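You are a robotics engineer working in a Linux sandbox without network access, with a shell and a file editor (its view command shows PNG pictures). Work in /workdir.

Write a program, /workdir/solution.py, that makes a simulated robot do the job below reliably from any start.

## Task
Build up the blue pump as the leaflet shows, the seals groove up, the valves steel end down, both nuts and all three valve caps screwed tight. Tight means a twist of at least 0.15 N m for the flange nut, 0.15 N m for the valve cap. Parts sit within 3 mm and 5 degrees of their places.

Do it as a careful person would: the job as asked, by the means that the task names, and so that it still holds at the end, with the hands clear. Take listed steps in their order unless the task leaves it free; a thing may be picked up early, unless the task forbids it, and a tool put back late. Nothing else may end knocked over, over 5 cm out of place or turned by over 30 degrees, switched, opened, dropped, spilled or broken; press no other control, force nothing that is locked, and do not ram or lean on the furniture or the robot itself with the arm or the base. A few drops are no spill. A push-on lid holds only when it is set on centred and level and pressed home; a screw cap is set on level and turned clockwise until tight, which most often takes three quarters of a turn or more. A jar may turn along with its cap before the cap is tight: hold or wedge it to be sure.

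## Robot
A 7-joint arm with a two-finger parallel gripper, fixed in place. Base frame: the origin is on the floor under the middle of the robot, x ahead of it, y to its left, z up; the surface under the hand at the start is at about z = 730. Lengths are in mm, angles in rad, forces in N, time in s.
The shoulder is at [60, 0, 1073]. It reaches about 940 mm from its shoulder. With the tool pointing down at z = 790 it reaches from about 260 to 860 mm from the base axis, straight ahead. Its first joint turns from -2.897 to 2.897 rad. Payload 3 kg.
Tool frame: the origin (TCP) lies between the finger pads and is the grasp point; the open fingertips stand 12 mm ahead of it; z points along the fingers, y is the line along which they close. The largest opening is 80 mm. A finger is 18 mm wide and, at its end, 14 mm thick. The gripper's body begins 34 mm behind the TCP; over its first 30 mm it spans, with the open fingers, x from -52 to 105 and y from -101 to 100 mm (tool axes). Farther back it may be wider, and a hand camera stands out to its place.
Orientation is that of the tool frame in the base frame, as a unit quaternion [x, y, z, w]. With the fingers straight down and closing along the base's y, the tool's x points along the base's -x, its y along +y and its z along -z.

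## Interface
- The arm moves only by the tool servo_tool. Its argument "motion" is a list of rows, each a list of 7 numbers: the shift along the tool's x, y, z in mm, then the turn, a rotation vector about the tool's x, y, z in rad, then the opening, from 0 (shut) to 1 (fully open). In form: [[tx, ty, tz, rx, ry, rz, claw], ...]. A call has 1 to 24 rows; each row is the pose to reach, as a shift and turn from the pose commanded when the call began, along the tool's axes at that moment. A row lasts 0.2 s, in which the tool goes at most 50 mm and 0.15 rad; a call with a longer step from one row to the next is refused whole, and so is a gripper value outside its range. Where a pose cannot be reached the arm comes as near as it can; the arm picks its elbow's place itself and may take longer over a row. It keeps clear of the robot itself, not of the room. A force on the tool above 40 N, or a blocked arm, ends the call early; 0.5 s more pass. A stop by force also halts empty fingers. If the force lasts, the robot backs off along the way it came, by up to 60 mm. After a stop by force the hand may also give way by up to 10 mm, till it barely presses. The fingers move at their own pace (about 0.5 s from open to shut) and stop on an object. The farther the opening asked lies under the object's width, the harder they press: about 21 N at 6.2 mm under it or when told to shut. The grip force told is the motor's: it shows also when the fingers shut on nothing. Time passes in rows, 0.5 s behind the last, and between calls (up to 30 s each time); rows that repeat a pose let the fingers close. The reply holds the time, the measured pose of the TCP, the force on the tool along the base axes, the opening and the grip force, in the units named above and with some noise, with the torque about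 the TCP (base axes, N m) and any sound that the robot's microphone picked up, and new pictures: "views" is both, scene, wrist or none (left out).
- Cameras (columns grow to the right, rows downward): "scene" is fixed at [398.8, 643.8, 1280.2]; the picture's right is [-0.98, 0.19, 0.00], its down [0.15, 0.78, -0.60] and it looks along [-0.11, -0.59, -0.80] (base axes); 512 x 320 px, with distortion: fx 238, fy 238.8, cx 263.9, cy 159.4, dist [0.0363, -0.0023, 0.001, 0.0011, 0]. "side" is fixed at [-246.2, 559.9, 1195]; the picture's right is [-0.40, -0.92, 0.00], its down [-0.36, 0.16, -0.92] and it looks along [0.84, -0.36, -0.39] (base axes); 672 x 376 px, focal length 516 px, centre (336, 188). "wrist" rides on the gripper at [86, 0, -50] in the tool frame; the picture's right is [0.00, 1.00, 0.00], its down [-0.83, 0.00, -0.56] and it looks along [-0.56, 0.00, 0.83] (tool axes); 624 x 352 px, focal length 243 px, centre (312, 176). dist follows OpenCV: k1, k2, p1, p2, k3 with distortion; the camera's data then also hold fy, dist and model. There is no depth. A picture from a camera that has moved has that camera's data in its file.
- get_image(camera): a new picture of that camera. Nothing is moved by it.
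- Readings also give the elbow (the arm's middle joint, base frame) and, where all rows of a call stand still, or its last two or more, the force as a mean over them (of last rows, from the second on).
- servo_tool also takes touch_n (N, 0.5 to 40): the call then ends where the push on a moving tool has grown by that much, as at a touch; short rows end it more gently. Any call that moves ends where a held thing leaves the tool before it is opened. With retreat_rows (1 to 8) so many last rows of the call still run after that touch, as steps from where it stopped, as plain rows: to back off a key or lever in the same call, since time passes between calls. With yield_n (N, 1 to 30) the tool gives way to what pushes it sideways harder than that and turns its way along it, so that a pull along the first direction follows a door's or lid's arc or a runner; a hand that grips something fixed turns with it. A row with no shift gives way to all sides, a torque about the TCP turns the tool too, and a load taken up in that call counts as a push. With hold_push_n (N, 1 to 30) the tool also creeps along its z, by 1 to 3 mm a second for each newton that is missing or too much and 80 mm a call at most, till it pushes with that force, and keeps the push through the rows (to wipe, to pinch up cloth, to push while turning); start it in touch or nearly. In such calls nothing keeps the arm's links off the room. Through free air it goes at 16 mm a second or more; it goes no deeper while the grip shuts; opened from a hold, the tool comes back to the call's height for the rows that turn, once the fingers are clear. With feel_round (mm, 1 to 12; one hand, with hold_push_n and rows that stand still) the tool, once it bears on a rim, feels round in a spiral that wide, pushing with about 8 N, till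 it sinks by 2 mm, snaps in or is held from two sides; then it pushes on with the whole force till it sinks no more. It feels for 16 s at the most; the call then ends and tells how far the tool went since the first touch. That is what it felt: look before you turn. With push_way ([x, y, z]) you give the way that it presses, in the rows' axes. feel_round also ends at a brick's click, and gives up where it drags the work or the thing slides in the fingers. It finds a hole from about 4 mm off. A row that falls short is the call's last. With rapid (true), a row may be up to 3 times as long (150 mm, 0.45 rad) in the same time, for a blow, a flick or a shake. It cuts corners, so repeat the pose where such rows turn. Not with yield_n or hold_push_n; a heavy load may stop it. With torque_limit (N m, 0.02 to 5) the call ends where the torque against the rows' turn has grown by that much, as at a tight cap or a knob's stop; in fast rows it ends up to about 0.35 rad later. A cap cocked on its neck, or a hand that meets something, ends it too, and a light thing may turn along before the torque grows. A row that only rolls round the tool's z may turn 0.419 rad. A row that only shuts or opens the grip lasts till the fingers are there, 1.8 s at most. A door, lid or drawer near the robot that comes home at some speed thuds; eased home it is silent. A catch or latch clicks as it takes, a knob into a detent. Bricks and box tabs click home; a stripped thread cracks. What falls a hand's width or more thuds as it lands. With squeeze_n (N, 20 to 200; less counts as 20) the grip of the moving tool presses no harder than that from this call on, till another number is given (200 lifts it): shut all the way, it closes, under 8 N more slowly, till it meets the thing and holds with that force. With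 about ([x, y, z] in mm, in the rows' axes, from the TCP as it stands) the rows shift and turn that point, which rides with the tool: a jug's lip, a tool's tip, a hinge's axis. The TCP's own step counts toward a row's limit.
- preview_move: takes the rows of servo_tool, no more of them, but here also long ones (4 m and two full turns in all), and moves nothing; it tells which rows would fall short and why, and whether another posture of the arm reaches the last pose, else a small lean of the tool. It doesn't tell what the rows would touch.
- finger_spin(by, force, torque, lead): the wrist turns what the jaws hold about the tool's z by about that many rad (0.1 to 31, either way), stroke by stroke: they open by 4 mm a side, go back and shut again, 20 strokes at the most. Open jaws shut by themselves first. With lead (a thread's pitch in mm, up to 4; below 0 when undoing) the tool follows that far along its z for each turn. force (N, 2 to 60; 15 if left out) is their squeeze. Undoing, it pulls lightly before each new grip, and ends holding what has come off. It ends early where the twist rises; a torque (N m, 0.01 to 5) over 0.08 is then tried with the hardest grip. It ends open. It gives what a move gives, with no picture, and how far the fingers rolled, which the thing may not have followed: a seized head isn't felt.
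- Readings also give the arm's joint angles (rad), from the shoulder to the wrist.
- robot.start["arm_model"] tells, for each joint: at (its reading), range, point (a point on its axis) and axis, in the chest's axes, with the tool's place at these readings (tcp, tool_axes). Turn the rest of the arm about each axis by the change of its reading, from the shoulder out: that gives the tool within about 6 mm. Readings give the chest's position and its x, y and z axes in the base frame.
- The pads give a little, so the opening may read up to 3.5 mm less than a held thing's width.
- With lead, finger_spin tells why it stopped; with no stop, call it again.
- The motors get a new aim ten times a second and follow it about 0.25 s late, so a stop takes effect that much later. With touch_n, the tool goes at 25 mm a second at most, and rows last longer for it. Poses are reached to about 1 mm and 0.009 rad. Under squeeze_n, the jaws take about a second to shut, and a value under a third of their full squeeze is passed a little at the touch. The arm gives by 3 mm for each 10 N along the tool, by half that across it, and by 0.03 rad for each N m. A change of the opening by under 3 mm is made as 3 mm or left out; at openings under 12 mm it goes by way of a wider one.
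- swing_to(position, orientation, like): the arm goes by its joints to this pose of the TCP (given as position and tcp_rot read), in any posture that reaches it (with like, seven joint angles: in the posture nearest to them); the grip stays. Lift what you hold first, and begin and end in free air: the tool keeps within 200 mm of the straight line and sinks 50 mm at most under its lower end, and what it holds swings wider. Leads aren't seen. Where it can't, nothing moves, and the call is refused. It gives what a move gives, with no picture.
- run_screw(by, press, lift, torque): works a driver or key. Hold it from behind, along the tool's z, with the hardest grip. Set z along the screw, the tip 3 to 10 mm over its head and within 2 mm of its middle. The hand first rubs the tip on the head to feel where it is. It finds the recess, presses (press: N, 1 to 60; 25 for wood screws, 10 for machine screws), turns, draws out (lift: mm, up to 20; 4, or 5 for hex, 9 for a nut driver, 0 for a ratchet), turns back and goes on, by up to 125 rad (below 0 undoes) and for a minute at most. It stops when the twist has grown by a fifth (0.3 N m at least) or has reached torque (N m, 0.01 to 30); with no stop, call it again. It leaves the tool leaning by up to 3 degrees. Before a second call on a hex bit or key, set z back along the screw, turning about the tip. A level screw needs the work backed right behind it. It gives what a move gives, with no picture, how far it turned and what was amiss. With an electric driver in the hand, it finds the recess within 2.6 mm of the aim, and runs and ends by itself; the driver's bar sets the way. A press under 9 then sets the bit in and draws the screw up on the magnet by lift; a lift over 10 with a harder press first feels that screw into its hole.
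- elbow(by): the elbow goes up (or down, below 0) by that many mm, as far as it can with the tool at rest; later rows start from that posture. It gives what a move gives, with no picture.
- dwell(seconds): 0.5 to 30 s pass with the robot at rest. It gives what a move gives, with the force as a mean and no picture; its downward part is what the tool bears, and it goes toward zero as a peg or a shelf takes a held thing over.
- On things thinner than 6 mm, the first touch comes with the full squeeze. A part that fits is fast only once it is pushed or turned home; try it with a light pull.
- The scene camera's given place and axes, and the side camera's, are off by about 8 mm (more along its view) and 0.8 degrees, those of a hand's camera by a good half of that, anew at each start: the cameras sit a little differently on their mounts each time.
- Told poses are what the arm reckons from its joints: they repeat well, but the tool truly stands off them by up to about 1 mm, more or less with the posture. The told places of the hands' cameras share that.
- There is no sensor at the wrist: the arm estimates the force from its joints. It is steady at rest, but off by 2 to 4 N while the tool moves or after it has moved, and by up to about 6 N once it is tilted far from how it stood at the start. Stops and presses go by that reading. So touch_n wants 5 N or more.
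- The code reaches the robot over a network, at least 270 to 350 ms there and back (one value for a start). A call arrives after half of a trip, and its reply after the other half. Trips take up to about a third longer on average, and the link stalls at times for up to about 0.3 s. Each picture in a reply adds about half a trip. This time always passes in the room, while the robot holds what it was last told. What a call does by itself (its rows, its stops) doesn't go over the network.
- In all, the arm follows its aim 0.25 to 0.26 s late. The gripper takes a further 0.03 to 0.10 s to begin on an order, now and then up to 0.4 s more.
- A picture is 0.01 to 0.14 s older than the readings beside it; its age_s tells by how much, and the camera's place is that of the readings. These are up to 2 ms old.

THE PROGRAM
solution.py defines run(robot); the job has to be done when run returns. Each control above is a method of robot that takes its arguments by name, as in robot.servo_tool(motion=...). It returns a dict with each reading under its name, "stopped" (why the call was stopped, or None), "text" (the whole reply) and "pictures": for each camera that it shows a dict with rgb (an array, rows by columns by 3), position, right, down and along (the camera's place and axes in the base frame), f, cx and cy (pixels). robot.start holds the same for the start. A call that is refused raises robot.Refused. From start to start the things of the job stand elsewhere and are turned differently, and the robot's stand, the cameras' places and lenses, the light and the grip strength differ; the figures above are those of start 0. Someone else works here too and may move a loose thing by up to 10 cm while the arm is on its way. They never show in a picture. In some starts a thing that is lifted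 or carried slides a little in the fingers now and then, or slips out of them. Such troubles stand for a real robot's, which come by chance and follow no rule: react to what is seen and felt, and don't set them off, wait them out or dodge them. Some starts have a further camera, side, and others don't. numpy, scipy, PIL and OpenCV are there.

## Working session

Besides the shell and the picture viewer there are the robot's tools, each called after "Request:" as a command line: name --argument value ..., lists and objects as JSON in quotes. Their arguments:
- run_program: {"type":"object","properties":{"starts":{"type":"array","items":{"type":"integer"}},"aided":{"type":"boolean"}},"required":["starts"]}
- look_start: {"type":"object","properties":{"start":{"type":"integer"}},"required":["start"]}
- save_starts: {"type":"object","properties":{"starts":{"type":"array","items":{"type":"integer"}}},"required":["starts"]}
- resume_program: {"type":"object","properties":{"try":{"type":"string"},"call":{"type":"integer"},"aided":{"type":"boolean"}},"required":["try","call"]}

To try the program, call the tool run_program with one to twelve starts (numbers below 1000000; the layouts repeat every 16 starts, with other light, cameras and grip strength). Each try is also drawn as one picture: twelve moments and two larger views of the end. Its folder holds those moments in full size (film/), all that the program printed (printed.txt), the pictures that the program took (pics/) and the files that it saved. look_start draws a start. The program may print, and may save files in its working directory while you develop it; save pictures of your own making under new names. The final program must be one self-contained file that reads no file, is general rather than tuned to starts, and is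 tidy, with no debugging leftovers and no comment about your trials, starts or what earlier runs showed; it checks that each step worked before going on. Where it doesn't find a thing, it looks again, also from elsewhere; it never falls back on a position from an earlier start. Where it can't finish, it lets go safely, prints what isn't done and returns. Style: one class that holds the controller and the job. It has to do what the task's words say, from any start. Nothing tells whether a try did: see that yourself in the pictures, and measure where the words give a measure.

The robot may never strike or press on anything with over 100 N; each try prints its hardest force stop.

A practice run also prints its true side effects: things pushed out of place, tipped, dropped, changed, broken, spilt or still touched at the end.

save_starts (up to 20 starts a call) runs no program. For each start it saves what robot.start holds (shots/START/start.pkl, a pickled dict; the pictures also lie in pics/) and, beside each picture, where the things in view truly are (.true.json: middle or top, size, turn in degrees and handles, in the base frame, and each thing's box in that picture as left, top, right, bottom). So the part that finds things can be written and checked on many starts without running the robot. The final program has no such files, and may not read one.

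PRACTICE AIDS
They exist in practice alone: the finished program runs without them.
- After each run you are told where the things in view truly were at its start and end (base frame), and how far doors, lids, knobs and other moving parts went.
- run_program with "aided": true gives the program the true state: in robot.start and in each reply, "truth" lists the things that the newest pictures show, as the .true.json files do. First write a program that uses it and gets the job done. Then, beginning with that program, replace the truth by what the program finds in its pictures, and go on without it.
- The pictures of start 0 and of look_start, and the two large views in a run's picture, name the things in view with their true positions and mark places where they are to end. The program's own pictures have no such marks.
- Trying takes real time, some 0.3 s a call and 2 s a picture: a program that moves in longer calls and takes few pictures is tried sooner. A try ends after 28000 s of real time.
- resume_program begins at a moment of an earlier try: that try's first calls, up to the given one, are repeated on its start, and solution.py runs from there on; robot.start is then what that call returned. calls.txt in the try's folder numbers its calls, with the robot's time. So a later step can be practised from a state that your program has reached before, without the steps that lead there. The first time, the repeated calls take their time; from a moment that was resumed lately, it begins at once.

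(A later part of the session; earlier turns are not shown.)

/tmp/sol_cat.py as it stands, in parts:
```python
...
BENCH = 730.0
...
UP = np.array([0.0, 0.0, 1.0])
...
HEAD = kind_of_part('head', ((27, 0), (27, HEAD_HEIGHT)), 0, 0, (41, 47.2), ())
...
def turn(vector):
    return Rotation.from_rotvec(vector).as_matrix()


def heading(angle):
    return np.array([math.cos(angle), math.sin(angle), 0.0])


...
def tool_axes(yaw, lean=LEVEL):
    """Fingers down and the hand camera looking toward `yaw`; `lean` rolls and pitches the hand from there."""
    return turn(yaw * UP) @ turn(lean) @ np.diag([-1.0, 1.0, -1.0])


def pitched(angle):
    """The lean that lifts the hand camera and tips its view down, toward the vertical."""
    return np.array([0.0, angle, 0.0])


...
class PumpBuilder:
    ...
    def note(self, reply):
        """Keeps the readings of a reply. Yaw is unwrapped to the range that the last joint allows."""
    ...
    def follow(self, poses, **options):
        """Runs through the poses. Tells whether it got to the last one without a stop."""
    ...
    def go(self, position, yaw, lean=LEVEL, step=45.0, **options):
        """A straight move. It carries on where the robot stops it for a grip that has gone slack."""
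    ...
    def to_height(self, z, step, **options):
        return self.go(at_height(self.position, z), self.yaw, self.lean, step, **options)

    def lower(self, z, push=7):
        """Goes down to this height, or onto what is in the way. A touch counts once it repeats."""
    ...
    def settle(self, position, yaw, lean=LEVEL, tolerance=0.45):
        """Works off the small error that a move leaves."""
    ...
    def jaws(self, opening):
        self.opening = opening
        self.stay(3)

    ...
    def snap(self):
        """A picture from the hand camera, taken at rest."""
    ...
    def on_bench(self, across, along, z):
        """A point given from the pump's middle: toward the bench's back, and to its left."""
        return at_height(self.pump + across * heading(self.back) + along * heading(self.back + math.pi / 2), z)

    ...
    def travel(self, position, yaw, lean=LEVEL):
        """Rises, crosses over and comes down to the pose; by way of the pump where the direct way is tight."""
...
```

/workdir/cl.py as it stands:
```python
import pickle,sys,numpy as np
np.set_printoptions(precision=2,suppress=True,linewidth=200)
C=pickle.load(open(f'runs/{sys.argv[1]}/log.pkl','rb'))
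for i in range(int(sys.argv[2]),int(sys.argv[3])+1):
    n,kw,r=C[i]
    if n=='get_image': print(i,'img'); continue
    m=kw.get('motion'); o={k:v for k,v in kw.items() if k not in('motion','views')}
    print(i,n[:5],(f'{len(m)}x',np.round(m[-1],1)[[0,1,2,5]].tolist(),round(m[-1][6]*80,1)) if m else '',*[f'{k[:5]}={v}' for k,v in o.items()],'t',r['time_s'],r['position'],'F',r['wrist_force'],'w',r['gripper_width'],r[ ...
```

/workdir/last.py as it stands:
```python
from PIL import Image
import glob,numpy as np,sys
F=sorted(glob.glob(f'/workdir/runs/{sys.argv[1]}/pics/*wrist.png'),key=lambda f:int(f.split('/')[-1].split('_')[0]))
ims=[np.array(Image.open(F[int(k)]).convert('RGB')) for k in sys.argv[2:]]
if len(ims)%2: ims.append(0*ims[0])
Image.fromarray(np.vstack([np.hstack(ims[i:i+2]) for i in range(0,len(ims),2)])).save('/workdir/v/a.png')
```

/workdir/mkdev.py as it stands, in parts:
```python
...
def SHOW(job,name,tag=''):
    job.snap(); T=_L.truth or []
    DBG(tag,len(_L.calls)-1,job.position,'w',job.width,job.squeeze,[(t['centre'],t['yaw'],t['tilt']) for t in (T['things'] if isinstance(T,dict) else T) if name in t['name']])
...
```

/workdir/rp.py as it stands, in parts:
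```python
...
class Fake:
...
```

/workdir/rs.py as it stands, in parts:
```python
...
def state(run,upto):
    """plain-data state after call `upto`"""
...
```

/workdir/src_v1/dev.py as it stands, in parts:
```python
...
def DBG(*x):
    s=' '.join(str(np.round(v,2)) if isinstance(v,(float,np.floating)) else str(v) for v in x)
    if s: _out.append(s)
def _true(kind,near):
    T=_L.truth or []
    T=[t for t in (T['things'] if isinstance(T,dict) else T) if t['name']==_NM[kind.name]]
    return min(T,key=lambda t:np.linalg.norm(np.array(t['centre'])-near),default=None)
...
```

Request:
resume_program --try "026_start31" --call 479 --aided true

```text
start 31: the program ran to its end; ended at 755 s after 20 calls; force stops 0; side effects: none; picture: runs/032_start31/film.png
truly, at the start (base frame, mm): alloy pump head middle [421.0, 313.0, 755.0], turned 130.0 degrees; hollow dowel middle [514.0, 299.0, 736.0], turned -142.0 degrees; hollow dowel middle [529.0, 511.0, 736.0], turned 84.0 degrees; seal retainer middle [393.0, 664.0, 735.0], turned 101.0 degrees; cup seal middle [326.0, 445.0, 734.0], turned 34.0 degrees; cage valve middle [580.0, 170.0, 742.0], turned -64.0 degrees; seal retainer middle [581.0, 460.0, 735.0], turned -118.0 degrees; cup seal middle [308.0, 334.0, 734.0], turned -60.0 degrees; cage valve middle [605.0, 202.0, 742.0], turned -13.0 degrees; seal retainer middle [423.0, 517.0, 735.0], turned -89.0 degrees; cup seal middle [271.0, 482.0, 734.0], turned -174.0 degrees; cage valve middle [554.0, 224.0, 742.0], turned 36.0 degrees; flange nut middle [472.0, 564.0, 737.0], turned 138.0 degrees; flange nut middle [727.0, 223.0, 737.0], turned 66.0 degrees; valve cap middle [419.0, 205.0, 739.0], turned -23.0 degrees; valve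 cap middle [507.0, 189.0, 739.0], turned -76.0 degrees
truly, at the end (base frame, mm): alloy pump head middle [426.0, 353.0, 753.0], turned 134.0 degrees; hollow dowel middle [476.0, 436.0, 800.0], turned -54.0 degrees; hollow dowel middle [606.0, 306.0, 800.0], turned -171.0 degrees; seal retainer middle [541.0, 371.0, 799.0], turned 111.0 degrees; cup seal middle [541.0, 371.0, 808.0], turned 69.0 degrees; cage valve middle [580.0, 170.0, 742.0], turned -64.0 degrees; seal retainer middle [506.0, 407.0, 799.0], turned -47.0 degrees; cup seal middle [506.0, 407.0, 808.0], turned 26.0 degrees; cage valve middle [605.0, 202.0, 742.0], turned -13.0 degrees; seal retainer middle [577.0, 336.0, 799.0], turned -39.0 degrees; cup seal middle [576.0, 336.0, 808.0], turned -154.0 degrees; cage valve middle [554.0, 224.0, 742.0], turned 36.0 degrees; flange nut middle [472.0, 564.0, 737.0], turned 138.0 degrees; flange nut middle [727.0, 223.0, 737.0], turned 66.0 degrees; valve cap middle [419.0, 205.0, 739.0], turned -23.0 degrees; valve cap middle [507.0, 189.0, 739.0], turned -76.0 degrees
```

```bash
cd /workdir && grep -v tilted runs/032_start31/out.txt | cut -c1-220; python3 last.py 032_start31 1 2 3 4 5 6
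```

```text
   travel [-0.36 -0.86  0.36]  [ 0.76  0.3   0.01  2.21  0.    0.63 -3.16]
above 8 [458.1 384.6 879.7] w 0.0 19.0 [([432.0, 359.0, 753.0], 135.0, 85)]
down 10 [457.4 384.8 780.1] w 0.0 18.9 [([432.0, 359.0, 753.0], 135.0, 85)]
arc0 [ 0.7  0.9 -1.4]  12 [446.3 373.1 790.9] w 0.0 18.8 [([426.0, 353.0, 753.0], 134.0, 85)]
arc1 [ 0.8  1.3 -1.2]  14 [437.3 364.3 797.3] w 0.0 18.9 [([426.0, 353.0, 753.0], 134.0, 85)]
arc2 [-0.9  0.8 -1.3]  16 [426.4 352.8 801.1] w 0.0 18.4 [([426.0, 353.0, 753.0], 134.0, 85)]
arc3 [ 0.   0.5 -0.3]  18 [414.8 342.1 800.6] w 0.0 19.1 [([426.0, 353.0, 753.0], 134.0, 85)]
end 20 [414.4 341.9 899.9] w 0.0 18.6 [([426.0, 353.0, 753.0], 134.0, 85)]
wall 22.5 cpu 0.36
```

View /workdir/v/a.png

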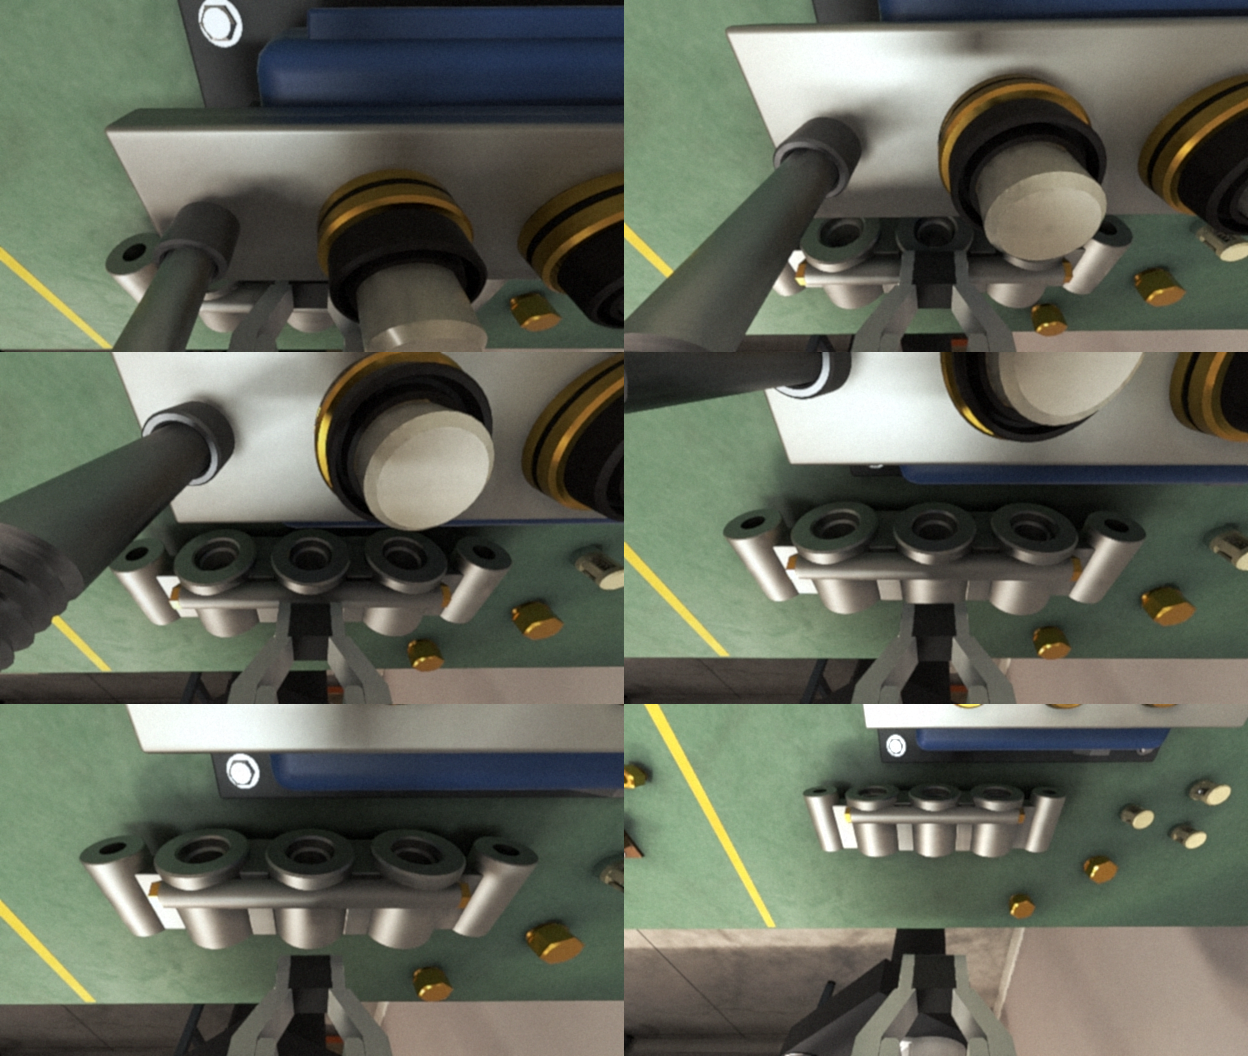

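```bash
cd /workdir && cat > x/a.py <<'E'
def HD(job):
    job.snap(); t=_true(HEAD,job.position); return np.array([*t['centre'][:2],BENCH]),math.radians(t['yaw']-90),t
def DEV(job):
    job.opening=0
    job.travel(np.array([460,387,900.]),math.radians(45))
    for h in (36,):
        c,face,t=HD(job); d=heading(face); yaw=face
        p=c+(23.4+9)*d+(h+12)*UP
        job.go(p+4*d+40*UP,yaw); job.go(p+4*d,yaw,step=5,touch_n=8); job.settle(p+4*d,yaw); job.settle(p,yaw)
        SHOW(job,'head','down')
        for k in range(1,10):
            job.go(p+k*(-1.0*d+1.4*UP),yaw,step=1)
            SHOW(job,'head',f'{k} {(job.position-p)@d:.1f} {job.position[2]-p[2]:.1f}')
        job.to_height(860,10)
    # slide it away, then push with a pad
    c,face,t=HD(job); d=heading(face)
    p=c+(23.4+9)*d+(30+12)*UP
    job.go(p+4*d+60*UP,face); job.go(p+4*d,face,step=5,touch_n=8); job.go(p-25*d,face,step=3); job.go(p-21*d,face,step=3)
    job.to_height(880,10)
    SHOW(job,'head','slid')
    c,face,t=HD(job); d=heading(face); yaw=face+math.pi/2
    job.opening=80
    p=c+(23.4-40)*d+(36+12)*UP
    job.go(p+4*d+100*UP,yaw); job.go(p+4*d,yaw,step=5,touch_n=8); job.settle(p+4*d,yaw); job.settle(p,yaw)
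    SHOW(job,'head','down')
    for k in range(1,10):
        job.go(p+k*(-1.0*d+1.4*UP),yaw,step=1)
        SHOW(job,'head',f'{k} {(job.position-p)@d:.1f} {job.position[2]-p[2]:.1f}')
    job.to_height(860,10)
E
python3 mkdev.py 026_start31 479 x/a.py
```

```text
93781
```

Request:
resume_program --try "026_start31" --call 479 --aided true

```text
start 31: the program ran to its end; ended at 809 s after 66 calls; force stops 0; side effects: none; picture: runs/033_start31/film.png
truly, at the start (base frame, mm): alloy pump head middle [421.0, 313.0, 755.0], turned 130.0 degrees; hollow dowel middle [514.0, 299.0, 736.0], turned -142.0 degrees; hollow dowel middle [529.0, 511.0, 736.0], turned 84.0 degrees; seal retainer middle [393.0, 664.0, 735.0], turned 101.0 degrees; cup seal middle [326.0, 445.0, 734.0], turned 34.0 degrees; cage valve middle [580.0, 170.0, 742.0], turned -64.0 degrees; seal retainer middle [581.0, 460.0, 735.0], turned -118.0 degrees; cup seal middle [308.0, 334.0, 734.0], turned -60.0 degrees; cage valve middle [605.0, 202.0, 742.0], turned -13.0 degrees; seal retainer middle [423.0, 517.0, 735.0], turned -89.0 degrees; cup seal middle [271.0, 482.0, 734.0], turned -174.0 degrees; cage valve middle [554.0, 224.0, 742.0], turned 36.0 degrees; flange nut middle [472.0, 564.0, 737.0], turned 138.0 degrees; flange nut middle [727.0, 223.0, 737.0], turned 66.0 degrees; valve cap middle [419.0, 205.0, 739.0], turned -23.0 degrees; valve cap middle [507.0, 189.0, 739.0], turned -76.0 degrees
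truly, at the end (base frame, mm): alloy pump head middle [405.0, 330.0, 753.0], turned 135.0 degrees; hollow dowel middle [476.0, 436.0, 800.0], turned -54.0 degrees; hollow dowel middle [606.0, 306.0, 800.0], turned -171.0 degrees; seal retainer middle [541.0, 371.0, 799.0], turned 111.0 degrees; cup seal middle [541.0, 371.0, 808.0], turned 69.0 degrees; cage valve middle [580.0, 170.0, 742.0], turned -64.0 degrees; seal retainer middle [506.0, 407.0, 799.0], turned -47.0 degrees; cup seal middle [506.0, 407.0, 808.0], turned 26.0 degrees; cage valve middle [605.0, 202.0, 742.0], turned -13.0 degrees; seal retainer middle [577.0, 336.0, 799.0], turned -39.0 degrees; cup seal middle [576.0, 336.0, 808.0], turned -154.0 degrees; cage valve middle [554.0, 224.0, 742.0], turned 36.0 degrees; flange nut middle [472.0, 564.0, 737.0], turned 138.0 degrees; flange nut middle [727.0, 223.0, 737.0], turned 66.0 degrees; valve cap middle [419.0, 205.0, 739.0], turned -23.0 degrees; valve cap middle [507.0, 189.0, 739.0], turned -76.0 degrees
```

```bash
cd /workdir && grep -v tilted runs/033_start31/out.txt | cut -c1-220
```

```text
   travel [ 0.1 -1.   0.6]  [ 1.2   0.3  -0.43  2.2   0.19  0.68 -0.15]
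down 12 [454.7 382.  777.9] w 0.0 19.2 [([432.0, 358.0, 753.0], 135.0, 85)]
1 -0.7 1.3 14 [454.4 381.4 779.3] w 0.0 19.0 [([432.0, 358.0, 753.0], 135.0, 85)]
2 -1.4 2.8 16 [453.8 381.  780.8] w 0.0 18.9 [([431.0, 357.0, 753.0], 135.0, 85)]
3 -3.7 4.4 18 [452.1 379.5 782.4] w 0.0 18.8 [([430.0, 356.0, 753.0], 135.0, 85)]
4 -3.8 5.4 20 [452.3 379.2 783.4] w 0.0 19.0 [([430.0, 356.0, 753.0], 135.0, 85)]
5 -4.9 6.8 22 [451.6 378.3 784.8] w 0.0 18.4 [([429.0, 355.0, 753.0], 135.0, 85)]
6 -6.5 8.7 24 [450.4 377.2 786.7] w 0.0 18.7 [([428.0, 354.0, 753.0], 135.0, 85)]
7 -6.7 9.6 26 [450.2 377.1 787.6] w 0.0 19.1 [([428.0, 354.0, 753.0], 135.0, 85)]
8 -7.7 10.9 28 [449.4 376.6 788.9] w 0.0 18.8 [([428.0, 354.0, 753.0], 135.0, 85)]
9 -9.7 13.0 30 [448.  375.1 791. ] w 0.0 19.2 [([428.0, 354.0, 753.0], 135.0, 85)]
slid 38 [436.7 362.  879.2] w 0.0 18.3 [([410.0, 335.0, 753.0], 135.0, 85)]
down 47 [398.6 323.  777.7] w 79.9 0.1 [([409.0, 335.0, 753.0], 135.0, 85)]
1 -0.6 1.3 49 [397.7 323.  779.3] w 79.9 0.0 [([409.0, 334.0, 753.0], 135.0, 85)]
2 -2.1 3.1 51 [396.6 321.9 781.1] w 79.9 0.1 [([408.0, 333.0, 753.0], 135.0, 85)]
3 -3.2 4.3 53 [395.6 321.4 782.3] w 79.9 0.1 [([407.0, 333.0, 753.0], 135.0, 85)]
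4 -3.8 4.8 55 [395.9 320.2 782.8] w 79.9 0.1 [([407.0, 332.0, 753.0], 135.0, 85)]
5 -5.2 7.4 57 [394.4 319.8 785.4] w 79.9 0.0 [([406.0, 331.0, 753.0], 135.0, 85)]
6 -5.8 8.7 59 [394.7 318.6 786.7] w 79.9 0.0 [([406.0, 331.0, 753.0], 135.0, 85)]
7 -6.9 9.6 61 [393.  318.7 787.6] w 79.9 0.1 [([405.0, 330.0, 753.0], 135.0, 85)]
8 -8.8 10.8 63 [391.5 317.6 788.8] w 79.9 0.1 [([405.0, 330.0, 753.0], 135.0, 85)]
9 -8.6 12.9 65 [392.7 316.6 790.9] w 79.9 0.1 [([405.0, 330.0, 753.0], 135.0, 85)]
wall 83.89 cpu 0.66
```

```bash
cd /workdir && cat > x/a.py <<'E'
def HD(job):
    job.snap(); t=_true(HEAD,job.position); return np.array([*t['centre'][:2],BENCH]),math.radians(t['yaw']-90),t
def DEV(job):
    job.opening=0
    job.travel(np.array([460,387,900.]),math.radians(45))
    c,face,t=HD(job); d=heading(face); yaw=face
    pivot=c-22.7*d
    def tcp(tau,dl):
        tau=math.radians(tau)
        return pivot+(40-dl)*(-math.cos(tau)*d+math.sin(tau)*UP)+7*(math.sin(tau)*d+math.cos(tau)*UP)-9*d+12*UP
    job.go(tcp(85,-40),yaw); job.go(tcp(85,-5),yaw,step=5,touch_n=8); job.settle(tcp(85,-5),yaw)
    job.go(tcp(85,3),yaw,step=2)
    SHOW(job,'head',f'down {job.force}')
    R=tool_axes(yaw)
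    for tau in range(85,25,-10):
        job.follow([(tcp(tau-k,3),R) for k in (2.5,5,7.5,10)])
        SHOW(job,'head',f'{tau-10} {job.force}')
    job.go(job.position-20*d+10*UP,yaw,step=3)
    SHOW(job,'head','off')
    job.to_height(860,10)
    SHOW(job,'head','end')
E
python3 mkdev.py 026_start31 479 x/a.py
```

```text
93317
```

Request:
resume_program --try "026_start31" --call 479 --aided true

```text
start 31: the program ran to its end; ended at 759 s after 25 calls; force stops 1, the hardest at 42 N; side effects: none; picture: runs/034_start31/film.png
truly, at the start (base frame, mm): alloy pump head middle [421.0, 313.0, 755.0], turned 130.0 degrees; hollow dowel middle [514.0, 299.0, 736.0], turned -142.0 degrees; hollow dowel middle [529.0, 511.0, 736.0], turned 84.0 degrees; seal retainer middle [393.0, 664.0, 735.0], turned 101.0 degrees; cup seal middle [326.0, 445.0, 734.0], turned 34.0 degrees; cage valve middle [580.0, 170.0, 742.0], turned -64.0 degrees; seal retainer middle [581.0, 460.0, 735.0], turned -118.0 degrees; cup seal middle [308.0, 334.0, 734.0], turned -60.0 degrees; cage valve middle [605.0, 202.0, 742.0], turned -13.0 degrees; seal retainer middle [423.0, 517.0, 735.0], turned -89.0 degrees; cup seal middle [271.0, 482.0, 734.0], turned -174.0 degrees; cage valve middle [554.0, 224.0, 742.0], turned 36.0 degrees; flange nut middle [472.0, 564.0, 737.0], turned 138.0 degrees; flange nut middle [727.0, 223.0, 737.0], turned 66.0 degrees; valve cap middle [419.0, 205.0, 739.0], turned -23.0 degrees; valve cap middle [507.0, 189.0, 739.0], turned -76.0 degrees
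truly, at the end (base frame, mm): alloy pump head middle [428.0, 355.0, 753.0], turned 135.0 degrees; hollow dowel middle [476.0, 436.0, 800.0], turned -54.0 degrees; hollow dowel middle [606.0, 306.0, 800.0], turned -171.0 degrees; seal retainer middle [541.0, 371.0, 799.0], turned 111.0 degrees; cup seal middle [541.0, 371.0, 808.0], turned 69.0 degrees; cage valve middle [580.0, 170.0, 742.0], turned -64.0 degrees; seal retainer middle [506.0, 407.0, 799.0], turned -47.0 degrees; cup seal middle [506.0, 407.0, 808.0], turned 26.0 degrees; cage valve middle [605.0, 202.0, 742.0], turned -13.0 degrees; seal retainer middle [577.0, 336.0, 799.0], turned -39.0 degrees; cup seal middle [576.0, 336.0, 808.0], turned -154.0 degrees; cage valve middle [554.0, 224.0, 742.0], turned 36.0 degrees; flange nut middle [472.0, 564.0, 737.0], turned 138.0 degrees; flange nut middle [727.0, 223.0, 737.0], turned 66.0 degrees; valve cap middle [419.0, 205.0, 739.0], turned -23.0 degrees; valve cap middle [507.0, 189.0, 739.0], turned -76.0 degrees
```

```bash
cd /workdir && grep -v tilted runs/034_start31/out.txt | cut -c1-220
```

```text
   travel [0.6 1.  0.6]  [ 1.2   0.3  -0.43  2.19  0.19  0.69 -0.15]
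down [-4.2 -2.  14.8] 9 [412.7 340.3 785.3] w 0.0 18.5 [([433.0, 359.0, 753.0], 135.0, 85)]
75 [ 0.   3.9 24.1] 11 [410.4 337.7 785.5] w 0.0 18.8 [([432.0, 358.0, 755.0], 135.0, 81)]
  !! 12 [402.8, 330.8, 781.5] 0.0 stopped in row 4: the force on the tool passed its limit at 42 N (the 
65 [-1.2  0.4 -0.9] 13 [402.8 330.8 781.5] w 0.0 0.0 [([428.0, 355.0, 753.0], 135.0, 86)]
55 [-0.3  1.5 -0.9] 15 [398.6 326.2 778.1] w 0.0 0.1 [([428.0, 355.0, 753.0], 135.0, 85)]
45 [-1.   0.9  0.8] 17 [395.7 321.5 773.7] w 0.0 0.0 [([428.0, 355.0, 753.0], 135.0, 85)]
35 [-1.4  0.5 -0.2] 19 [390.8 317.6 768.4] w 0.0 0.1 [([428.0, 355.0, 753.0], 135.0, 85)]
25 [ 0.8  0.8 -0.1] 21 [387.7 315.3 764.5] w 0.0 0.0 [([428.0, 355.0, 753.0], 135.0, 85)]
off 23 [374.  300.8 774.3] w 0.0 0.0 [([428.0, 355.0, 753.0], 135.0, 85)]
end 25 [373.2 300.4 859.7] w 0.0 0.0 [([428.0, 355.0, 753.0], 135.0, 85)]
wall 30.7 cpu 0.44
```

```bash
cd /workdir && cat > x/a.py <<'E'
def HD(job):
    job.snap(); t=_true(HEAD,job.position); return np.array([*t['centre'][:2],BENCH]),math.radians(t['yaw']-90),t
def DEV(job):
    job.opening=0
    job.travel(np.array([460,387,900.]),math.radians(45))
    c,face,t=HD(job); d=heading(face)
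    p=c+(23.4+9)*d+(36+12)*UP
    job.go(p+4*d+60*UP,face); job.go(p+4*d,face,step=5,touch_n=8); job.go(p-65*d,face,step=5); job.go(p-60*d,face,step=3)
    job.to_height(880,10)
    SHOW(job,'head','slid')
    c,face,t=HD(job); d=heading(face); left=np.cross(UP,d)
    th=0.4; dep=5; rel=th+0.087
    corner=c+(24.4-dep)*d+(25.1-0.44-dep/2*(1/math.tan(rel)-math.tan(rel)))*UP-25*left
    def tcp(corner,th): return corner-tool_axes(face,pitched(th))@[9,0,12]
    job.opening=36
    job.go(tcp(corner+10*d+100*UP,th),face,pitched(th))
    job.go(tcp(corner+10*d,th),face,pitched(th),step=5,touch_n=8); job.settle(tcp(corner+10*d,th),face,pitched(th))
    SHOW(job,'head',f'before {job.force}')
    job.go(tcp(corner,th),face,pitched(th),step=2,touch_n=8); job.settle(tcp(corner,th),face,pitched(th))
    SHOW(job,'head',f'in {job.force}')
    job.jaws(0)
    SHOW(job,'head',f'shut {job.force}')
    for k in range(1,9):
        t=k/8; a=th-(th+0.2)*t
        job.go(tcp(corner+t*(32*UP-20*d),a),face,pitched(a),step=1.5)
        SHOW(job,'head',f'{k} {job.force}')
    job.to_height(job.position[2]-8,2,touch_n=6)
    job.jaws(36)
    job.to_height(860,10)
    SHOW(job,'head','end')
E
python3 mkdev.py 026_start31 479 x/a.py
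```

```text
93845
```

Request:
resume_program --try "026_start31" --call 479 --aided true

```text
start 31: the program ran to its end; ended at 788 s after 43 calls; force stops 0; side effects: none; picture: runs/035_start31/film.png
truly, at the start (base frame, mm): alloy pump head middle [421.0, 313.0, 755.0], turned 130.0 degrees; hollow dowel middle [514.0, 299.0, 736.0], turned -142.0 degrees; hollow dowel middle [529.0, 511.0, 736.0], turned 84.0 degrees; seal retainer middle [393.0, 664.0, 735.0], turned 101.0 degrees; cup seal middle [326.0, 445.0, 734.0], turned 34.0 degrees; cage valve middle [580.0, 170.0, 742.0], turned -64.0 degrees; seal retainer middle [581.0, 460.0, 735.0], turned -118.0 degrees; cup seal middle [308.0, 334.0, 734.0], turned -60.0 degrees; cage valve middle [605.0, 202.0, 742.0], turned -13.0 degrees; seal retainer middle [423.0, 517.0, 735.0], turned -89.0 degrees; cup seal middle [271.0, 482.0, 734.0], turned -174.0 degrees; cage valve middle [554.0, 224.0, 742.0], turned 36.0 degrees; flange nut middle [472.0, 564.0, 737.0], turned 138.0 degrees; flange nut middle [727.0, 223.0, 737.0], turned 66.0 degrees; valve cap middle [419.0, 205.0, 739.0], turned -23.0 degrees; valve cap middle [507.0, 189.0, 739.0], turned -76.0 degrees
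truly, at the end (base frame, mm): alloy pump head middle [379.0, 296.0, 753.0], turned 131.0 degrees; hollow dowel middle [476.0, 436.0, 800.0], turned -54.0 degrees; hollow dowel middle [606.0, 306.0, 800.0], turned -171.0 degrees; seal retainer middle [541.0, 371.0, 799.0], turned 111.0 degrees; cup seal middle [541.0, 371.0, 808.0], turned 69.0 degrees; cage valve middle [580.0, 170.0, 742.0], turned -64.0 degrees; seal retainer middle [506.0, 407.0, 799.0], turned -47.0 degrees; cup seal middle [506.0, 407.0, 808.0], turned 26.0 degrees; cage valve middle [605.0, 202.0, 742.0], turned -13.0 degrees; seal retainer middle [577.0, 336.0, 799.0], turned -39.0 degrees; cup seal middle [576.0, 336.0, 808.0], turned -154.0 degrees; cage valve middle [554.0, 224.0, 742.0], turned 36.0 degrees; flange nut middle [472.0, 564.0, 737.0], turned 138.0 degrees; flange nut middle [727.0, 223.0, 737.0], turned 66.0 degrees; valve cap middle [413.0, 200.0, 739.0], turned -26.0 degrees; valve cap middle [507.0, 189.0, 739.0], turned -76.0 degrees
```

```bash
cd /workdir && grep -v tilted runs/035_start31/out.txt | cut -c1-220; python3 last.py 035_start31 4 5 6 9 13 15
```

```text
   travel [0.6 1.  0.6]  [ 1.2   0.3  -0.43  2.19  0.19  0.69 -0.15]
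slid 9 [412.3 339.1 879.5] w 0.0 18.6 [([386.0, 312.0, 753.0], 135.0, 85)]
before [-1.1 -0.9  1.5] 13 [433.9 324.6 759.1] w 36.0 0.0 [([386.0, 312.0, 753.0], 135.0, 85)]
in [-0.3 -0.4  0.4] 20 [426.8 317.6 759.2] w 36.0 0.0 [([386.0, 312.0, 753.0], 135.0, 85)]
shut [ 0.3 -0.3  0.7] 22 [426.9 317.6 759.1] w 28.7 23.6 [([385.0, 312.0, 753.0], 134.0, 85)]
1 [ 0.3  0.4 -4.2] 24 [424.5 314.5 762.9] w 27.7 24.2 [([383.0, 308.0, 754.0], 134.0, 84)]
2 [ 0.5  0.7 -4.6] 26 [421.8 313.  768.6] w 26.7 24.1 [([380.0, 307.0, 755.0], 135.0, 79)]
  !! 27 [419.6, 310.5, 774.8] 0.0 stopped in row 4: the held thing left the tool; the commanded pose is 
3 [-0.4  0.1 -0.2] 29 [419.3 310.9 773.3] w 0.0 18.5 [([375.0, 302.0, 753.0], 133.0, 85)]
4 [-0.5  0.1 -1.9] 31 [418.2 307.5 778.7] w 0.0 19.1 [([375.0, 302.0, 753.0], 133.0, 85)]
5 [-0.4  0.1 -1.4] 33 [415.  306.3 782.9] w 0.0 19.0 [([374.0, 301.0, 753.0], 132.0, 85)]
6 [-1.1 -0.2 -1.2] 35 [412.2 303.  787.3] w 0.0 19.1 [([374.0, 300.0, 753.0], 132.0, 85)]
7 [-0.4  0.4 -0.9] 37 [410.8 300.7 793. ] w 0.0 18.5 [([374.0, 300.0, 753.0], 132.0, 85)]
8 [-0.3 -0.1 -1.8] 39 [408.1 298.6 796.2] w 0.0 18.3 [([374.0, 300.0, 753.0], 132.0, 85)]
end 43 [407.5 298.6 858. ] w 36.0 0.1 [([379.0, 296.0, 753.0], 131.0, 85)]
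wall 82.74 cpu 0.68Traceback (most recent call last):
  File "/workdir/last.py", line 4, in <module>
    ims=[np.array(Image.open(F[int(k)]).convert('RGB')) for k in sys.argv[2:]]
                             ~^^^^^^^^
IndexError: list index out of range
```

View /workdir/v/a.png

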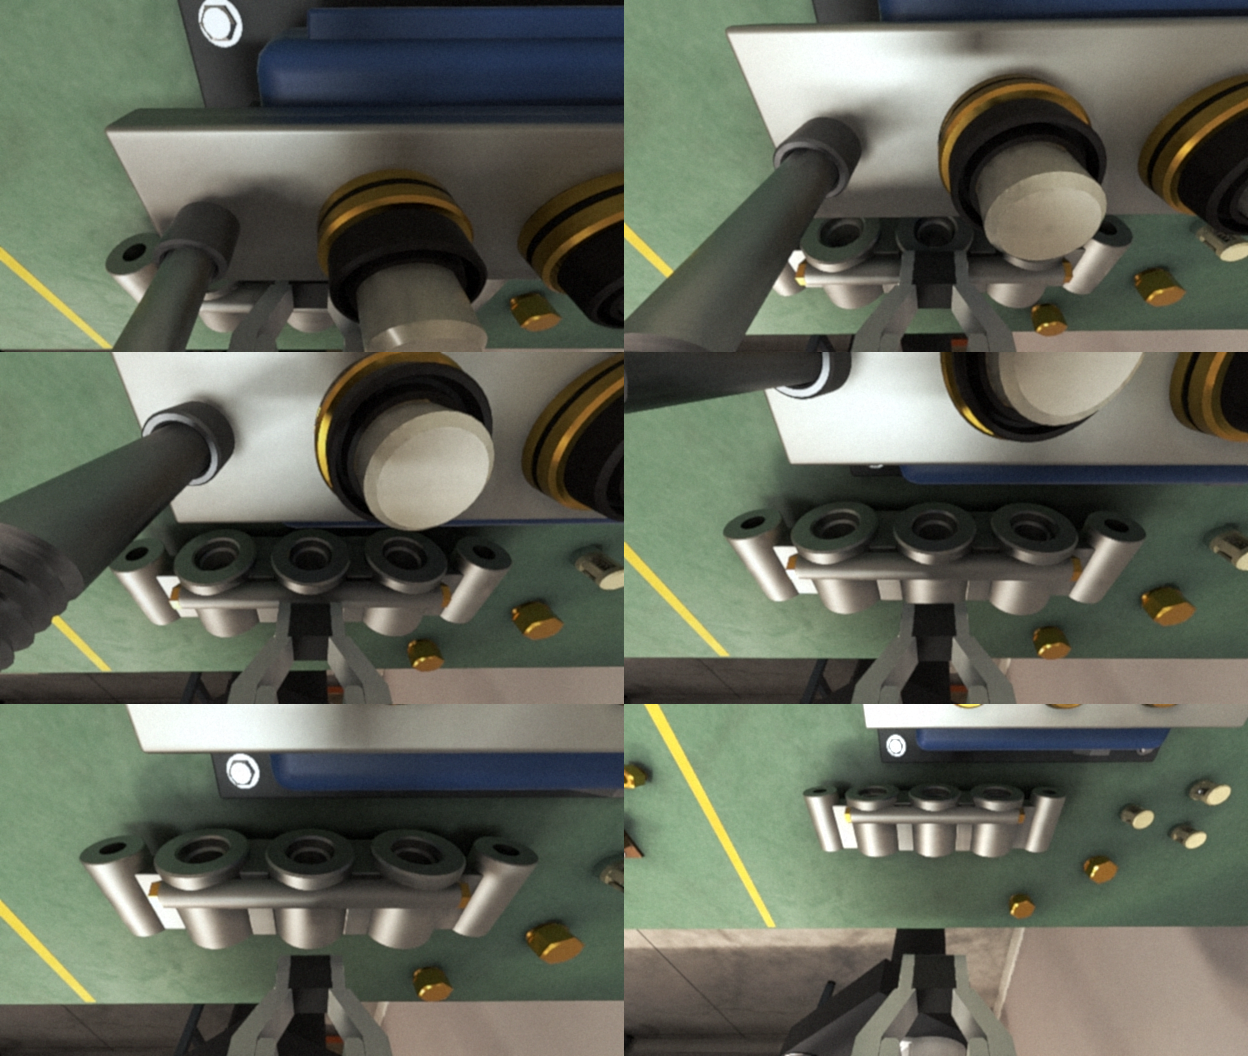

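```bash
cd /workdir && python3 cl.py 027_start31 1 12 2>&1 | cut -c1-150; grep -v travel runs/027_start31/out.txt | cut -c1-200 | head -20; python3 - <<'E'
from rs import *
import glob
for r in sorted(glob.glob('runs/02[56]_*')):
    try:
        f=Fake(r); k=[x[5] for x in f.shots if x[0]=='wrist'][35]
        d=state(r,k); b=d['bare']; across=(np.arange(b.shape[0])-b.shape[0]//2)*2.0
        off=(across<0)&((1-b)[:,120:320].mean(1)>0.8)
        h=[t for t in d['things'] if t['kind']=='head'][0]; B=d['back']; rel=h['place']-d['pump']
        print(r,'front',across[off].max(initial=-999),'r pump',np.hypot(*d['pump'][:2]).round(),'head',round(rel[0]*np.cos(B)+rel[1]*np.sin(B)),round(-rel[0]*np.sin(B)+rel[1]*np.cos(B)),round(np.degrees(h['yaw']-B)+90)%180-90)
    except Exception as e: print(r,repr(e))
E
```

```text
1 servo ('2x', [0.0, 0.0, -10.0, -0.0], 0.0) t 702.7 [397.9, 327.9, 796.5] F [-0.1, -0.6, -8.2] w 47.5 24.3 
2 img
3 servo ('2x', [0.0, 0.0, -10.0, 0.0], 0.0) t 704.5 [398.1, 327.8, 806.3] F [0.0, 0.1, -7.0] w 47.5 23.4 
4 img
5 servo ('2x', [0.0, 0.0, -10.0, 0.0], 0.0) t 706.6 [398.6, 327.9, 816.6] F [-0.8, 0.5, -0.2] w 37.3 0.0 row 2: the held thing left the tool; th
6 img
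7 servo ('2x', [0.0, 0.0, -10.0, 0.0], 0.0) t 708.5 [398.4, 327.4, 826.4] F [-1.4, -0.3, -1.9] w 0.0 18.3 
8 img
Traceback (most recent call last):
  File "/workdir/cl.py", line 5, in <module>
    n,kw,r=C[i]
           ~^^^
IndexError: list index out of range
 2 [397.9 327.9 796.5] w 47.5 24.3 [([399.0, 327.0, 780.0], 135.0, 0)]
 4 [398.1 327.8 806.3] w 47.5 23.4 [([399.0, 327.0, 790.0], 135.0, 0)]
  !! 5 [398.6, 327.9, 816.6] 37.3 stopped in row 2: the held thing left the tool; the commanded pose is 
  !! tilted 6 ('alloy pump head', 366.0, 293.0, 753.0, 85)
stopped in row 2: the held thing left the too 6 [398.6 327.9 816.6] w 37.3 0.0 [([366.0, 293.0, 753.0], 143.0, 85)]
 8 [398.4 327.4 826.4] w 0.0 18.3 [([366.0, 293.0, 753.0], 143.0, 85)]
wall 13.65 cpu 0.71
runs/025_start10 front -250.0 r pump 571.0 head -99 36 -5
runs/025_start13 IndexError('list index out of range')
runs/025_start14 front -250.0 r pump 619.0 head -135 0 0
runs/025_start2 front -250.0 r pump 648.0 head -109 9 17
runs/025_start4 front -250.0 r pump 600.0 head -90 15 -13
runs/025_start9 front -250.0 r pump 632.0 head -136 16 5
runs/026_start25 front -250.0 r pump 631.0 head -136 16 5
runs/026_start28 front -250.0 r pump 558.0 head -184 -28 -20
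runs/026_start29 IndexError('list index out of range')
runs/026_start31 front -250.0 r pump 656.0 head -125 44 -5
```

```bash
cd /workdir && cat > x/a.py <<'E'
def HD(job):
    job.snap(); t=_true(HEAD,job.position); return np.array([*t['centre'][:2],BENCH]),math.radians(t['yaw']+90),t
def DEV(job):
    job.note(job.robot.start); job.opening=36
    job.to_height(900,30)
    for th in (0.45,0.7,0.9):
        c,face,t=HD(job); d=heading(face); left=np.cross(UP,d)
        if t['tilt']<20: break
        dep=6; rel=th+0.087
        corner=c+(24.4-dep)*d+(25.1-0.44-dep/2*(1/math.tan(rel)-math.tan(rel)))*UP-25*left
        pivot=c-22.7*d-25*left
        def tcp(corner,th): return corner-tool_axes(face,pitched(th))@[9,0,12]
        job.go(tcp(corner+10*d+120*UP,th),face,pitched(th))
        job.go(tcp(corner+10*d,th),face,pitched(th),step=5,touch_n=8); job.settle(tcp(corner+10*d,th),face,pitched(th))
        SHOW(job,'head',f'before {th} {job.force} {job.stopped} {_L.calls[-1][2]["joint angles"]}')
        job.go(tcp(corner,th),face,pitched(th),step=2,touch_n=8); job.settle(tcp(corner,th),face,pitched(th))
        SHOW(job,'head',f'in {job.force}')
        corner=corner+2*UP
        for k in range(1,7):
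            poses=[]
            for j in (-3,-2,-1,0):
                r=math.radians(11*k+2.75*j); a=th-0.5*r
                poses.append((tcp(pivot+turn(-r*left)@(corner-pivot),a),tool_axes(face,pitched(a))))
            job.follow(poses)
            SHOW(job,'head',f'{k} {job.force}')
            if _true(HEAD,job.position)['tilt']>84 and k>1: break
        job.to_height(900,10)
        SHOW(job,'head','end')
E
python3 mkdev.py 026_start31 479 x/a.py
```

```text
93879
```

Request:
resume_program --try "027_start31" --call 7 --aided true

```text
start 31: the program ran to its end; ended at 12 s after 2 calls; force stops 0; side effects: none; picture: runs/036_start31/film.png
truly, at the start (base frame, mm): alloy pump head middle [421.0, 313.0, 755.0], turned 130.0 degrees; hollow dowel middle [514.0, 299.0, 736.0], turned -142.0 degrees; hollow dowel middle [529.0, 511.0, 736.0], turned 84.0 degrees; seal retainer middle [393.0, 664.0, 735.0], turned 101.0 degrees; cup seal middle [326.0, 445.0, 734.0], turned 34.0 degrees; cage valve middle [580.0, 170.0, 742.0], turned -64.0 degrees; seal retainer middle [581.0, 460.0, 735.0], turned -118.0 degrees; cup seal middle [308.0, 334.0, 734.0], turned -60.0 degrees; cage valve middle [605.0, 202.0, 742.0], turned -13.0 degrees; seal retainer middle [423.0, 517.0, 735.0], turned -89.0 degrees; cup seal middle [271.0, 482.0, 734.0], turned -174.0 degrees; cage valve middle [554.0, 224.0, 742.0], turned 36.0 degrees; flange nut middle [472.0, 564.0, 737.0], turned 138.0 degrees; flange nut middle [727.0, 223.0, 737.0], turned 66.0 degrees; valve cap middle [419.0, 205.0, 739.0], turned -23.0 degrees; valve cap middle [507.0, 189.0, 739.0], turned -76.0 degrees
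truly, at the end (base frame, mm): alloy pump head middle [421.0, 313.0, 755.0], turned 130.0 degrees; hollow dowel middle [514.0, 299.0, 736.0], turned -142.0 degrees; hollow dowel middle [529.0, 511.0, 736.0], turned 84.0 degrees; seal retainer middle [393.0, 664.0, 735.0], turned 101.0 degrees; cup seal middle [326.0, 445.0, 734.0], turned 34.0 degrees; cage valve middle [580.0, 170.0, 742.0], turned -64.0 degrees; seal retainer middle [581.0, 460.0, 735.0], turned -118.0 degrees; cup seal middle [308.0, 334.0, 734.0], turned -60.0 degrees; cage valve middle [605.0, 202.0, 742.0], turned -13.0 degrees; seal retainer middle [423.0, 517.0, 735.0], turned -89.0 degrees; cup seal middle [271.0, 482.0, 734.0], turned -174.0 degrees; cage valve middle [554.0, 224.0, 742.0], turned 36.0 degrees; flange nut middle [472.0, 564.0, 737.0], turned 138.0 degrees; flange nut middle [727.0, 223.0, 737.0], turned 66.0 degrees; valve cap middle [419.0, 205.0, 739.0], turned -23.0 degrees; valve cap middle [507.0, 189.0, 739.0], turned -76.0 degrees
```

```bash
cd /workdir && grep -v tilted runs/036_start31/out.txt | cut -c1-220; wc -l runs/027_start31/calls.txt; tail -12 runs/027_start31/calls.txt | cut -c1-100
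```

```text
wall 2.92 cpu 0.39
473 runs/027_start31/calls.txt
462 697.7 s servo_tool
463 699.4 s servo_tool
464 699.8 s get_image
465 701.4 s servo_tool
466 702.7 s servo_tool
467 703.1 s get_image
468 704.5 s servo_tool
469 704.9 s get_image
470 706.6 s servo_tool
471 707.0 s get_image
472 708.5 s servo_tool
473 708.9 s get_image
```

Request:
resume_program --try "027_start31" --call 472 --aided true

```text
start 31: the program ran to its end; ended at 795 s after 59 calls; force stops 0; side effects: none; picture: runs/037_start31/film.png
truly, at the start (base frame, mm): alloy pump head middle [421.0, 313.0, 755.0], turned 130.0 degrees; hollow dowel middle [514.0, 299.0, 736.0], turned -142.0 degrees; hollow dowel middle [529.0, 511.0, 736.0], turned 84.0 degrees; seal retainer middle [393.0, 664.0, 735.0], turned 101.0 degrees; cup seal middle [326.0, 445.0, 734.0], turned 34.0 degrees; cage valve middle [580.0, 170.0, 742.0], turned -64.0 degrees; seal retainer middle [581.0, 460.0, 735.0], turned -118.0 degrees; cup seal middle [308.0, 334.0, 734.0], turned -60.0 degrees; cage valve middle [605.0, 202.0, 742.0], turned -13.0 degrees; seal retainer middle [423.0, 517.0, 735.0], turned -89.0 degrees; cup seal middle [271.0, 482.0, 734.0], turned -174.0 degrees; cage valve middle [554.0, 224.0, 742.0], turned 36.0 degrees; flange nut middle [472.0, 564.0, 737.0], turned 138.0 degrees; flange nut middle [727.0, 223.0, 737.0], turned 66.0 degrees; valve cap middle [419.0, 205.0, 739.0], turned -23.0 degrees; valve cap middle [507.0, 189.0, 739.0], turned -76.0 degrees
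truly, at the end (base frame, mm): alloy pump head middle [396.0, 335.0, 753.0], turned 140.0 degrees; hollow dowel middle [476.0, 436.0, 800.0], turned -54.0 degrees; hollow dowel middle [606.0, 306.0, 800.0], turned -171.0 degrees; seal retainer middle [541.0, 371.0, 799.0], turned 111.0 degrees; cup seal middle [541.0, 371.0, 808.0], turned 69.0 degrees; cage valve middle [580.0, 170.0, 742.0], turned -64.0 degrees; seal retainer middle [506.0, 407.0, 799.0], turned -47.0 degrees; cup seal middle [506.0, 407.0, 808.0], turned 26.0 degrees; cage valve middle [605.0, 202.0, 742.0], turned -13.0 degrees; seal retainer middle [577.0, 336.0, 799.0], turned -39.0 degrees; cup seal middle [576.0, 336.0, 808.0], turned -154.0 degrees; cage valve middle [554.0, 224.0, 742.0], turned 36.0 degrees; flange nut middle [472.0, 564.0, 737.0], turned 138.0 degrees; flange nut middle [727.0, 223.0, 737.0], turned 66.0 degrees; valve cap middle [416.0, 195.0, 739.0], turned -41.0 degrees; valve cap middle [507.0, 189.0, 739.0], turned -76.0 degrees
```

```bash
cd /workdir && grep -v tilted runs/037_start31/out.txt | cut -c1-220
```

```text
before 0.45 [-1.8 -0.5  1.1]  [-0.639, 0.867, 0.99, 2.644, -2.402, 0.524, -1.618] 6 [320.9 274.6 758.3] w 36.0 0.0 [([366.0, 293.0, 753.0], 143.0, 85)]
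in [-1.   0.  -0.8] 13 [327.3 283.6 758.5] w 36.0 0.0 [([366.0, 294.0, 753.0], 143.0, 85)]
1 [-1.8 -2.3  0.4] 15 [330.6 287.3 768.9] w 36.0 0.1 [([372.0, 299.0, 753.0], 142.0, 85)]
2 [-1.1 -0.9 -1.6] 17 [334.9 293.6 776. ] w 36.0 0.0 [([376.0, 306.0, 753.0], 142.0, 85)]
end 19 [334.2 293.7 900.7] w 36.0 0.1 [([376.0, 306.0, 753.0], 142.0, 85)]
before 0.7 [-0.8 -0.7  0. ]  [-0.724, 1.016, 1.0, 2.667, -2.838, 0.658, -1.386] 29 [329.3 287.8 758.1] w 36.0 0.0 [([376.0, 306.0, 753.0], 142.0, 85)]
in [-1.8  0.4 -0.8] 31 [336.  295.1 758.1] w 36.0 0.0 [([376.0, 306.0, 753.0], 142.0, 85)]
1 [-1.3 -0.7 -4.2] 33 [340.3 300.7 768.2] w 36.0 0.1 [([383.0, 313.0, 753.0], 141.0, 85)]
2 [-1.3 -0.2 -0.7] 35 [344.  305.5 776. ] w 36.0 0.1 [([388.0, 319.0, 753.0], 141.0, 85)]
end 37 [344.4 306.4 899.8] w 36.0 0.0 [([388.0, 319.0, 753.0], 141.0, 85)]
  !! reach 40 [342.5, 300.4, 826.4] [-1.302, 1.723, 0.972, 2.808, -2.854, 0.887, -2.208]
  !! reach 41 [343.7, 300.3, 818.3] [-1.29, 1.717, 0.963, 2.787, -2.854, 0.869, -2.21]
  !! reach 42 [344.2, 301.3, 814.1] [-1.283, 1.721, 0.955, 2.779, -2.864, 0.866, -2.204]
  !! reach 43 [345.2, 300.6, 810.1] [-1.281, 1.719, 0.951, 2.768, -2.857, 0.855, -2.204]
  !! reach 44 [345.2, 300.5, 807.4] [-1.278, 1.716, 0.946, 2.761, -2.859, 0.841, -2.208]
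  !! reach 45 [346.0, 300.5, 804.8] [-1.274, 1.717, 0.942, 2.754, -2.862, 0.838, -2.206]
before 0.9 [-1.  -0.1  1.3] out of reach [-1.274, 1.717, 0.942, 2.754, -2.862, 0.838, -2.206] 46 [346.  300.5 804.8] w 36.0 0.1 [([388.0, 319.0, 753.0], 141.0, 85)]
  !! reach 47 [348.0, 301.6, 798.4] [-1.26, 1.719, 0.937, 2.737, -2.862, 0.836, -2.203]
  !! reach 48 [348.4, 302.3, 796.5] [-1.257, 1.723, 0.935, 2.731, -2.866, 0.834, -2.201]
  !! reach 49 [349.5, 303.0, 793.8] [-1.248, 1.723, 0.935, 2.724, -2.859, 0.838, -2.203]
  !! reach 50 [350.2, 303.6, 791.5] [-1.244, 1.726, 0.934, 2.717, -2.862, 0.836, -2.201]
  !! reach 51 [350.6, 303.4, 789.2] [-1.241, 1.723, 0.93, 2.709, -2.861, 0.822, -2.206]
  !! reach 52 [351.4, 303.9, 787.3] [-1.237, 1.724, 0.929, 2.704, -2.864, 0.82, -2.204]
in [-0.8  0.   0.5] 53 [351.4 303.9 787.3] w 36.0 0.1 [([388.0, 319.0, 753.0], 141.0, 85)]
  !! reach 54 [352.2, 304.8, 785.3] [-1.229, 1.726, 0.93, 2.698, -2.854, 0.826, -2.206]
1 [-0.9  0.   0.1] 55 [352.2 304.8 785.3] w 36.0 0.0 [([388.0, 319.0, 753.0], 141.0, 85)]
2 [-1.7 -0.9 -0.7] 57 [355.7 319.6 775.8] w 36.0 0.1 [([396.0, 335.0, 753.0], 140.0, 85)]
end 59 [355.4 319.2 899.6] w 36.0 0.1 [([396.0, 335.0, 753.0], 140.0, 85)]
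wall 92.83 cpu 0.63
```

```bash
cd /workdir && cat > x/a.py <<'E'
def HD(job):
    job.snap(); t=_true(HEAD,job.position); return np.array([*t['centre'][:2],BENCH]),math.radians(t['yaw']+90),t
def DEV(job):
    job.note(job.robot.start); job.opening=62
    job.to_height(900,30)
    for roll in (0.45,0.58,0.7):
        c,face,t=HD(job)
        if t['tilt']<20: break
        yaw=face-math.pi/2; job.opening=62
        job.go(c+120*UP,yaw); job.go(c+46*UP,yaw,step=5,touch_n=8); job.settle(c+46*UP,yaw)
        job.jaws(0); SHOW(job,'head','shut'); height=job.position[2]-BENCH
        job.to_height(job.position[2]+20,5)
        face=job.back+math.pi; d=heading(face); yaw=face-math.pi/2
        rim=job.on_bench(-185,70,BENCH)
        side=1 if tool_axes(yaw)[:,1]@d>0 else -1
        def pose(tau,r,opening):
            # top finger's inner tip edge on the top face
            T=rim+(height-14)*(-math.cos(tau)*d+math.sin(tau)*UP)+49*(math.sin(tau)*d+math.cos(tau)*UP)
            R=tool_axes(yaw,np.array([side*r,0,0]))
            return T-R@[0,side*opening/2,12],R
        p,R=pose(math.pi/2-roll,roll,49)
        DBG('z axis . d',R[:,2]@d)
        lean=np.array([side*roll,0,0])
        job.go(p+25*UP,yaw,lean,step=10); job.settle(p+12*UP,yaw,lean)
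        SHOW(job,'head',f'rolled {job.force} {_L.calls[-1][2]["joint angles"]}')
        job.lower(p[2]-2,6)
        SHOW(job,'head',f'down {job.force} {job.position-p}')
        origin=job.position,job.axes
        for k in range(4):
            rows=[]; origin=job.position,job.axes
            for j in range(1,6):
                s=(5*k+j)/20; job.opening=51+29*s
                rows+=job.rows([pose((math.pi/2-roll)*(1-s)+0.35*s,roll*(1-0.8*s),job.opening)],origin)
            job.note(job.robot.servo_tool(motion=rows,views='none'))
            SHOW(job,'head',f'{k} {job.force}')
        job.to_height(900,10)
        SHOW(job,'head','end')
E
python3 mkdev.py 026_start31 479 x/a.py
```

```text
94249
```

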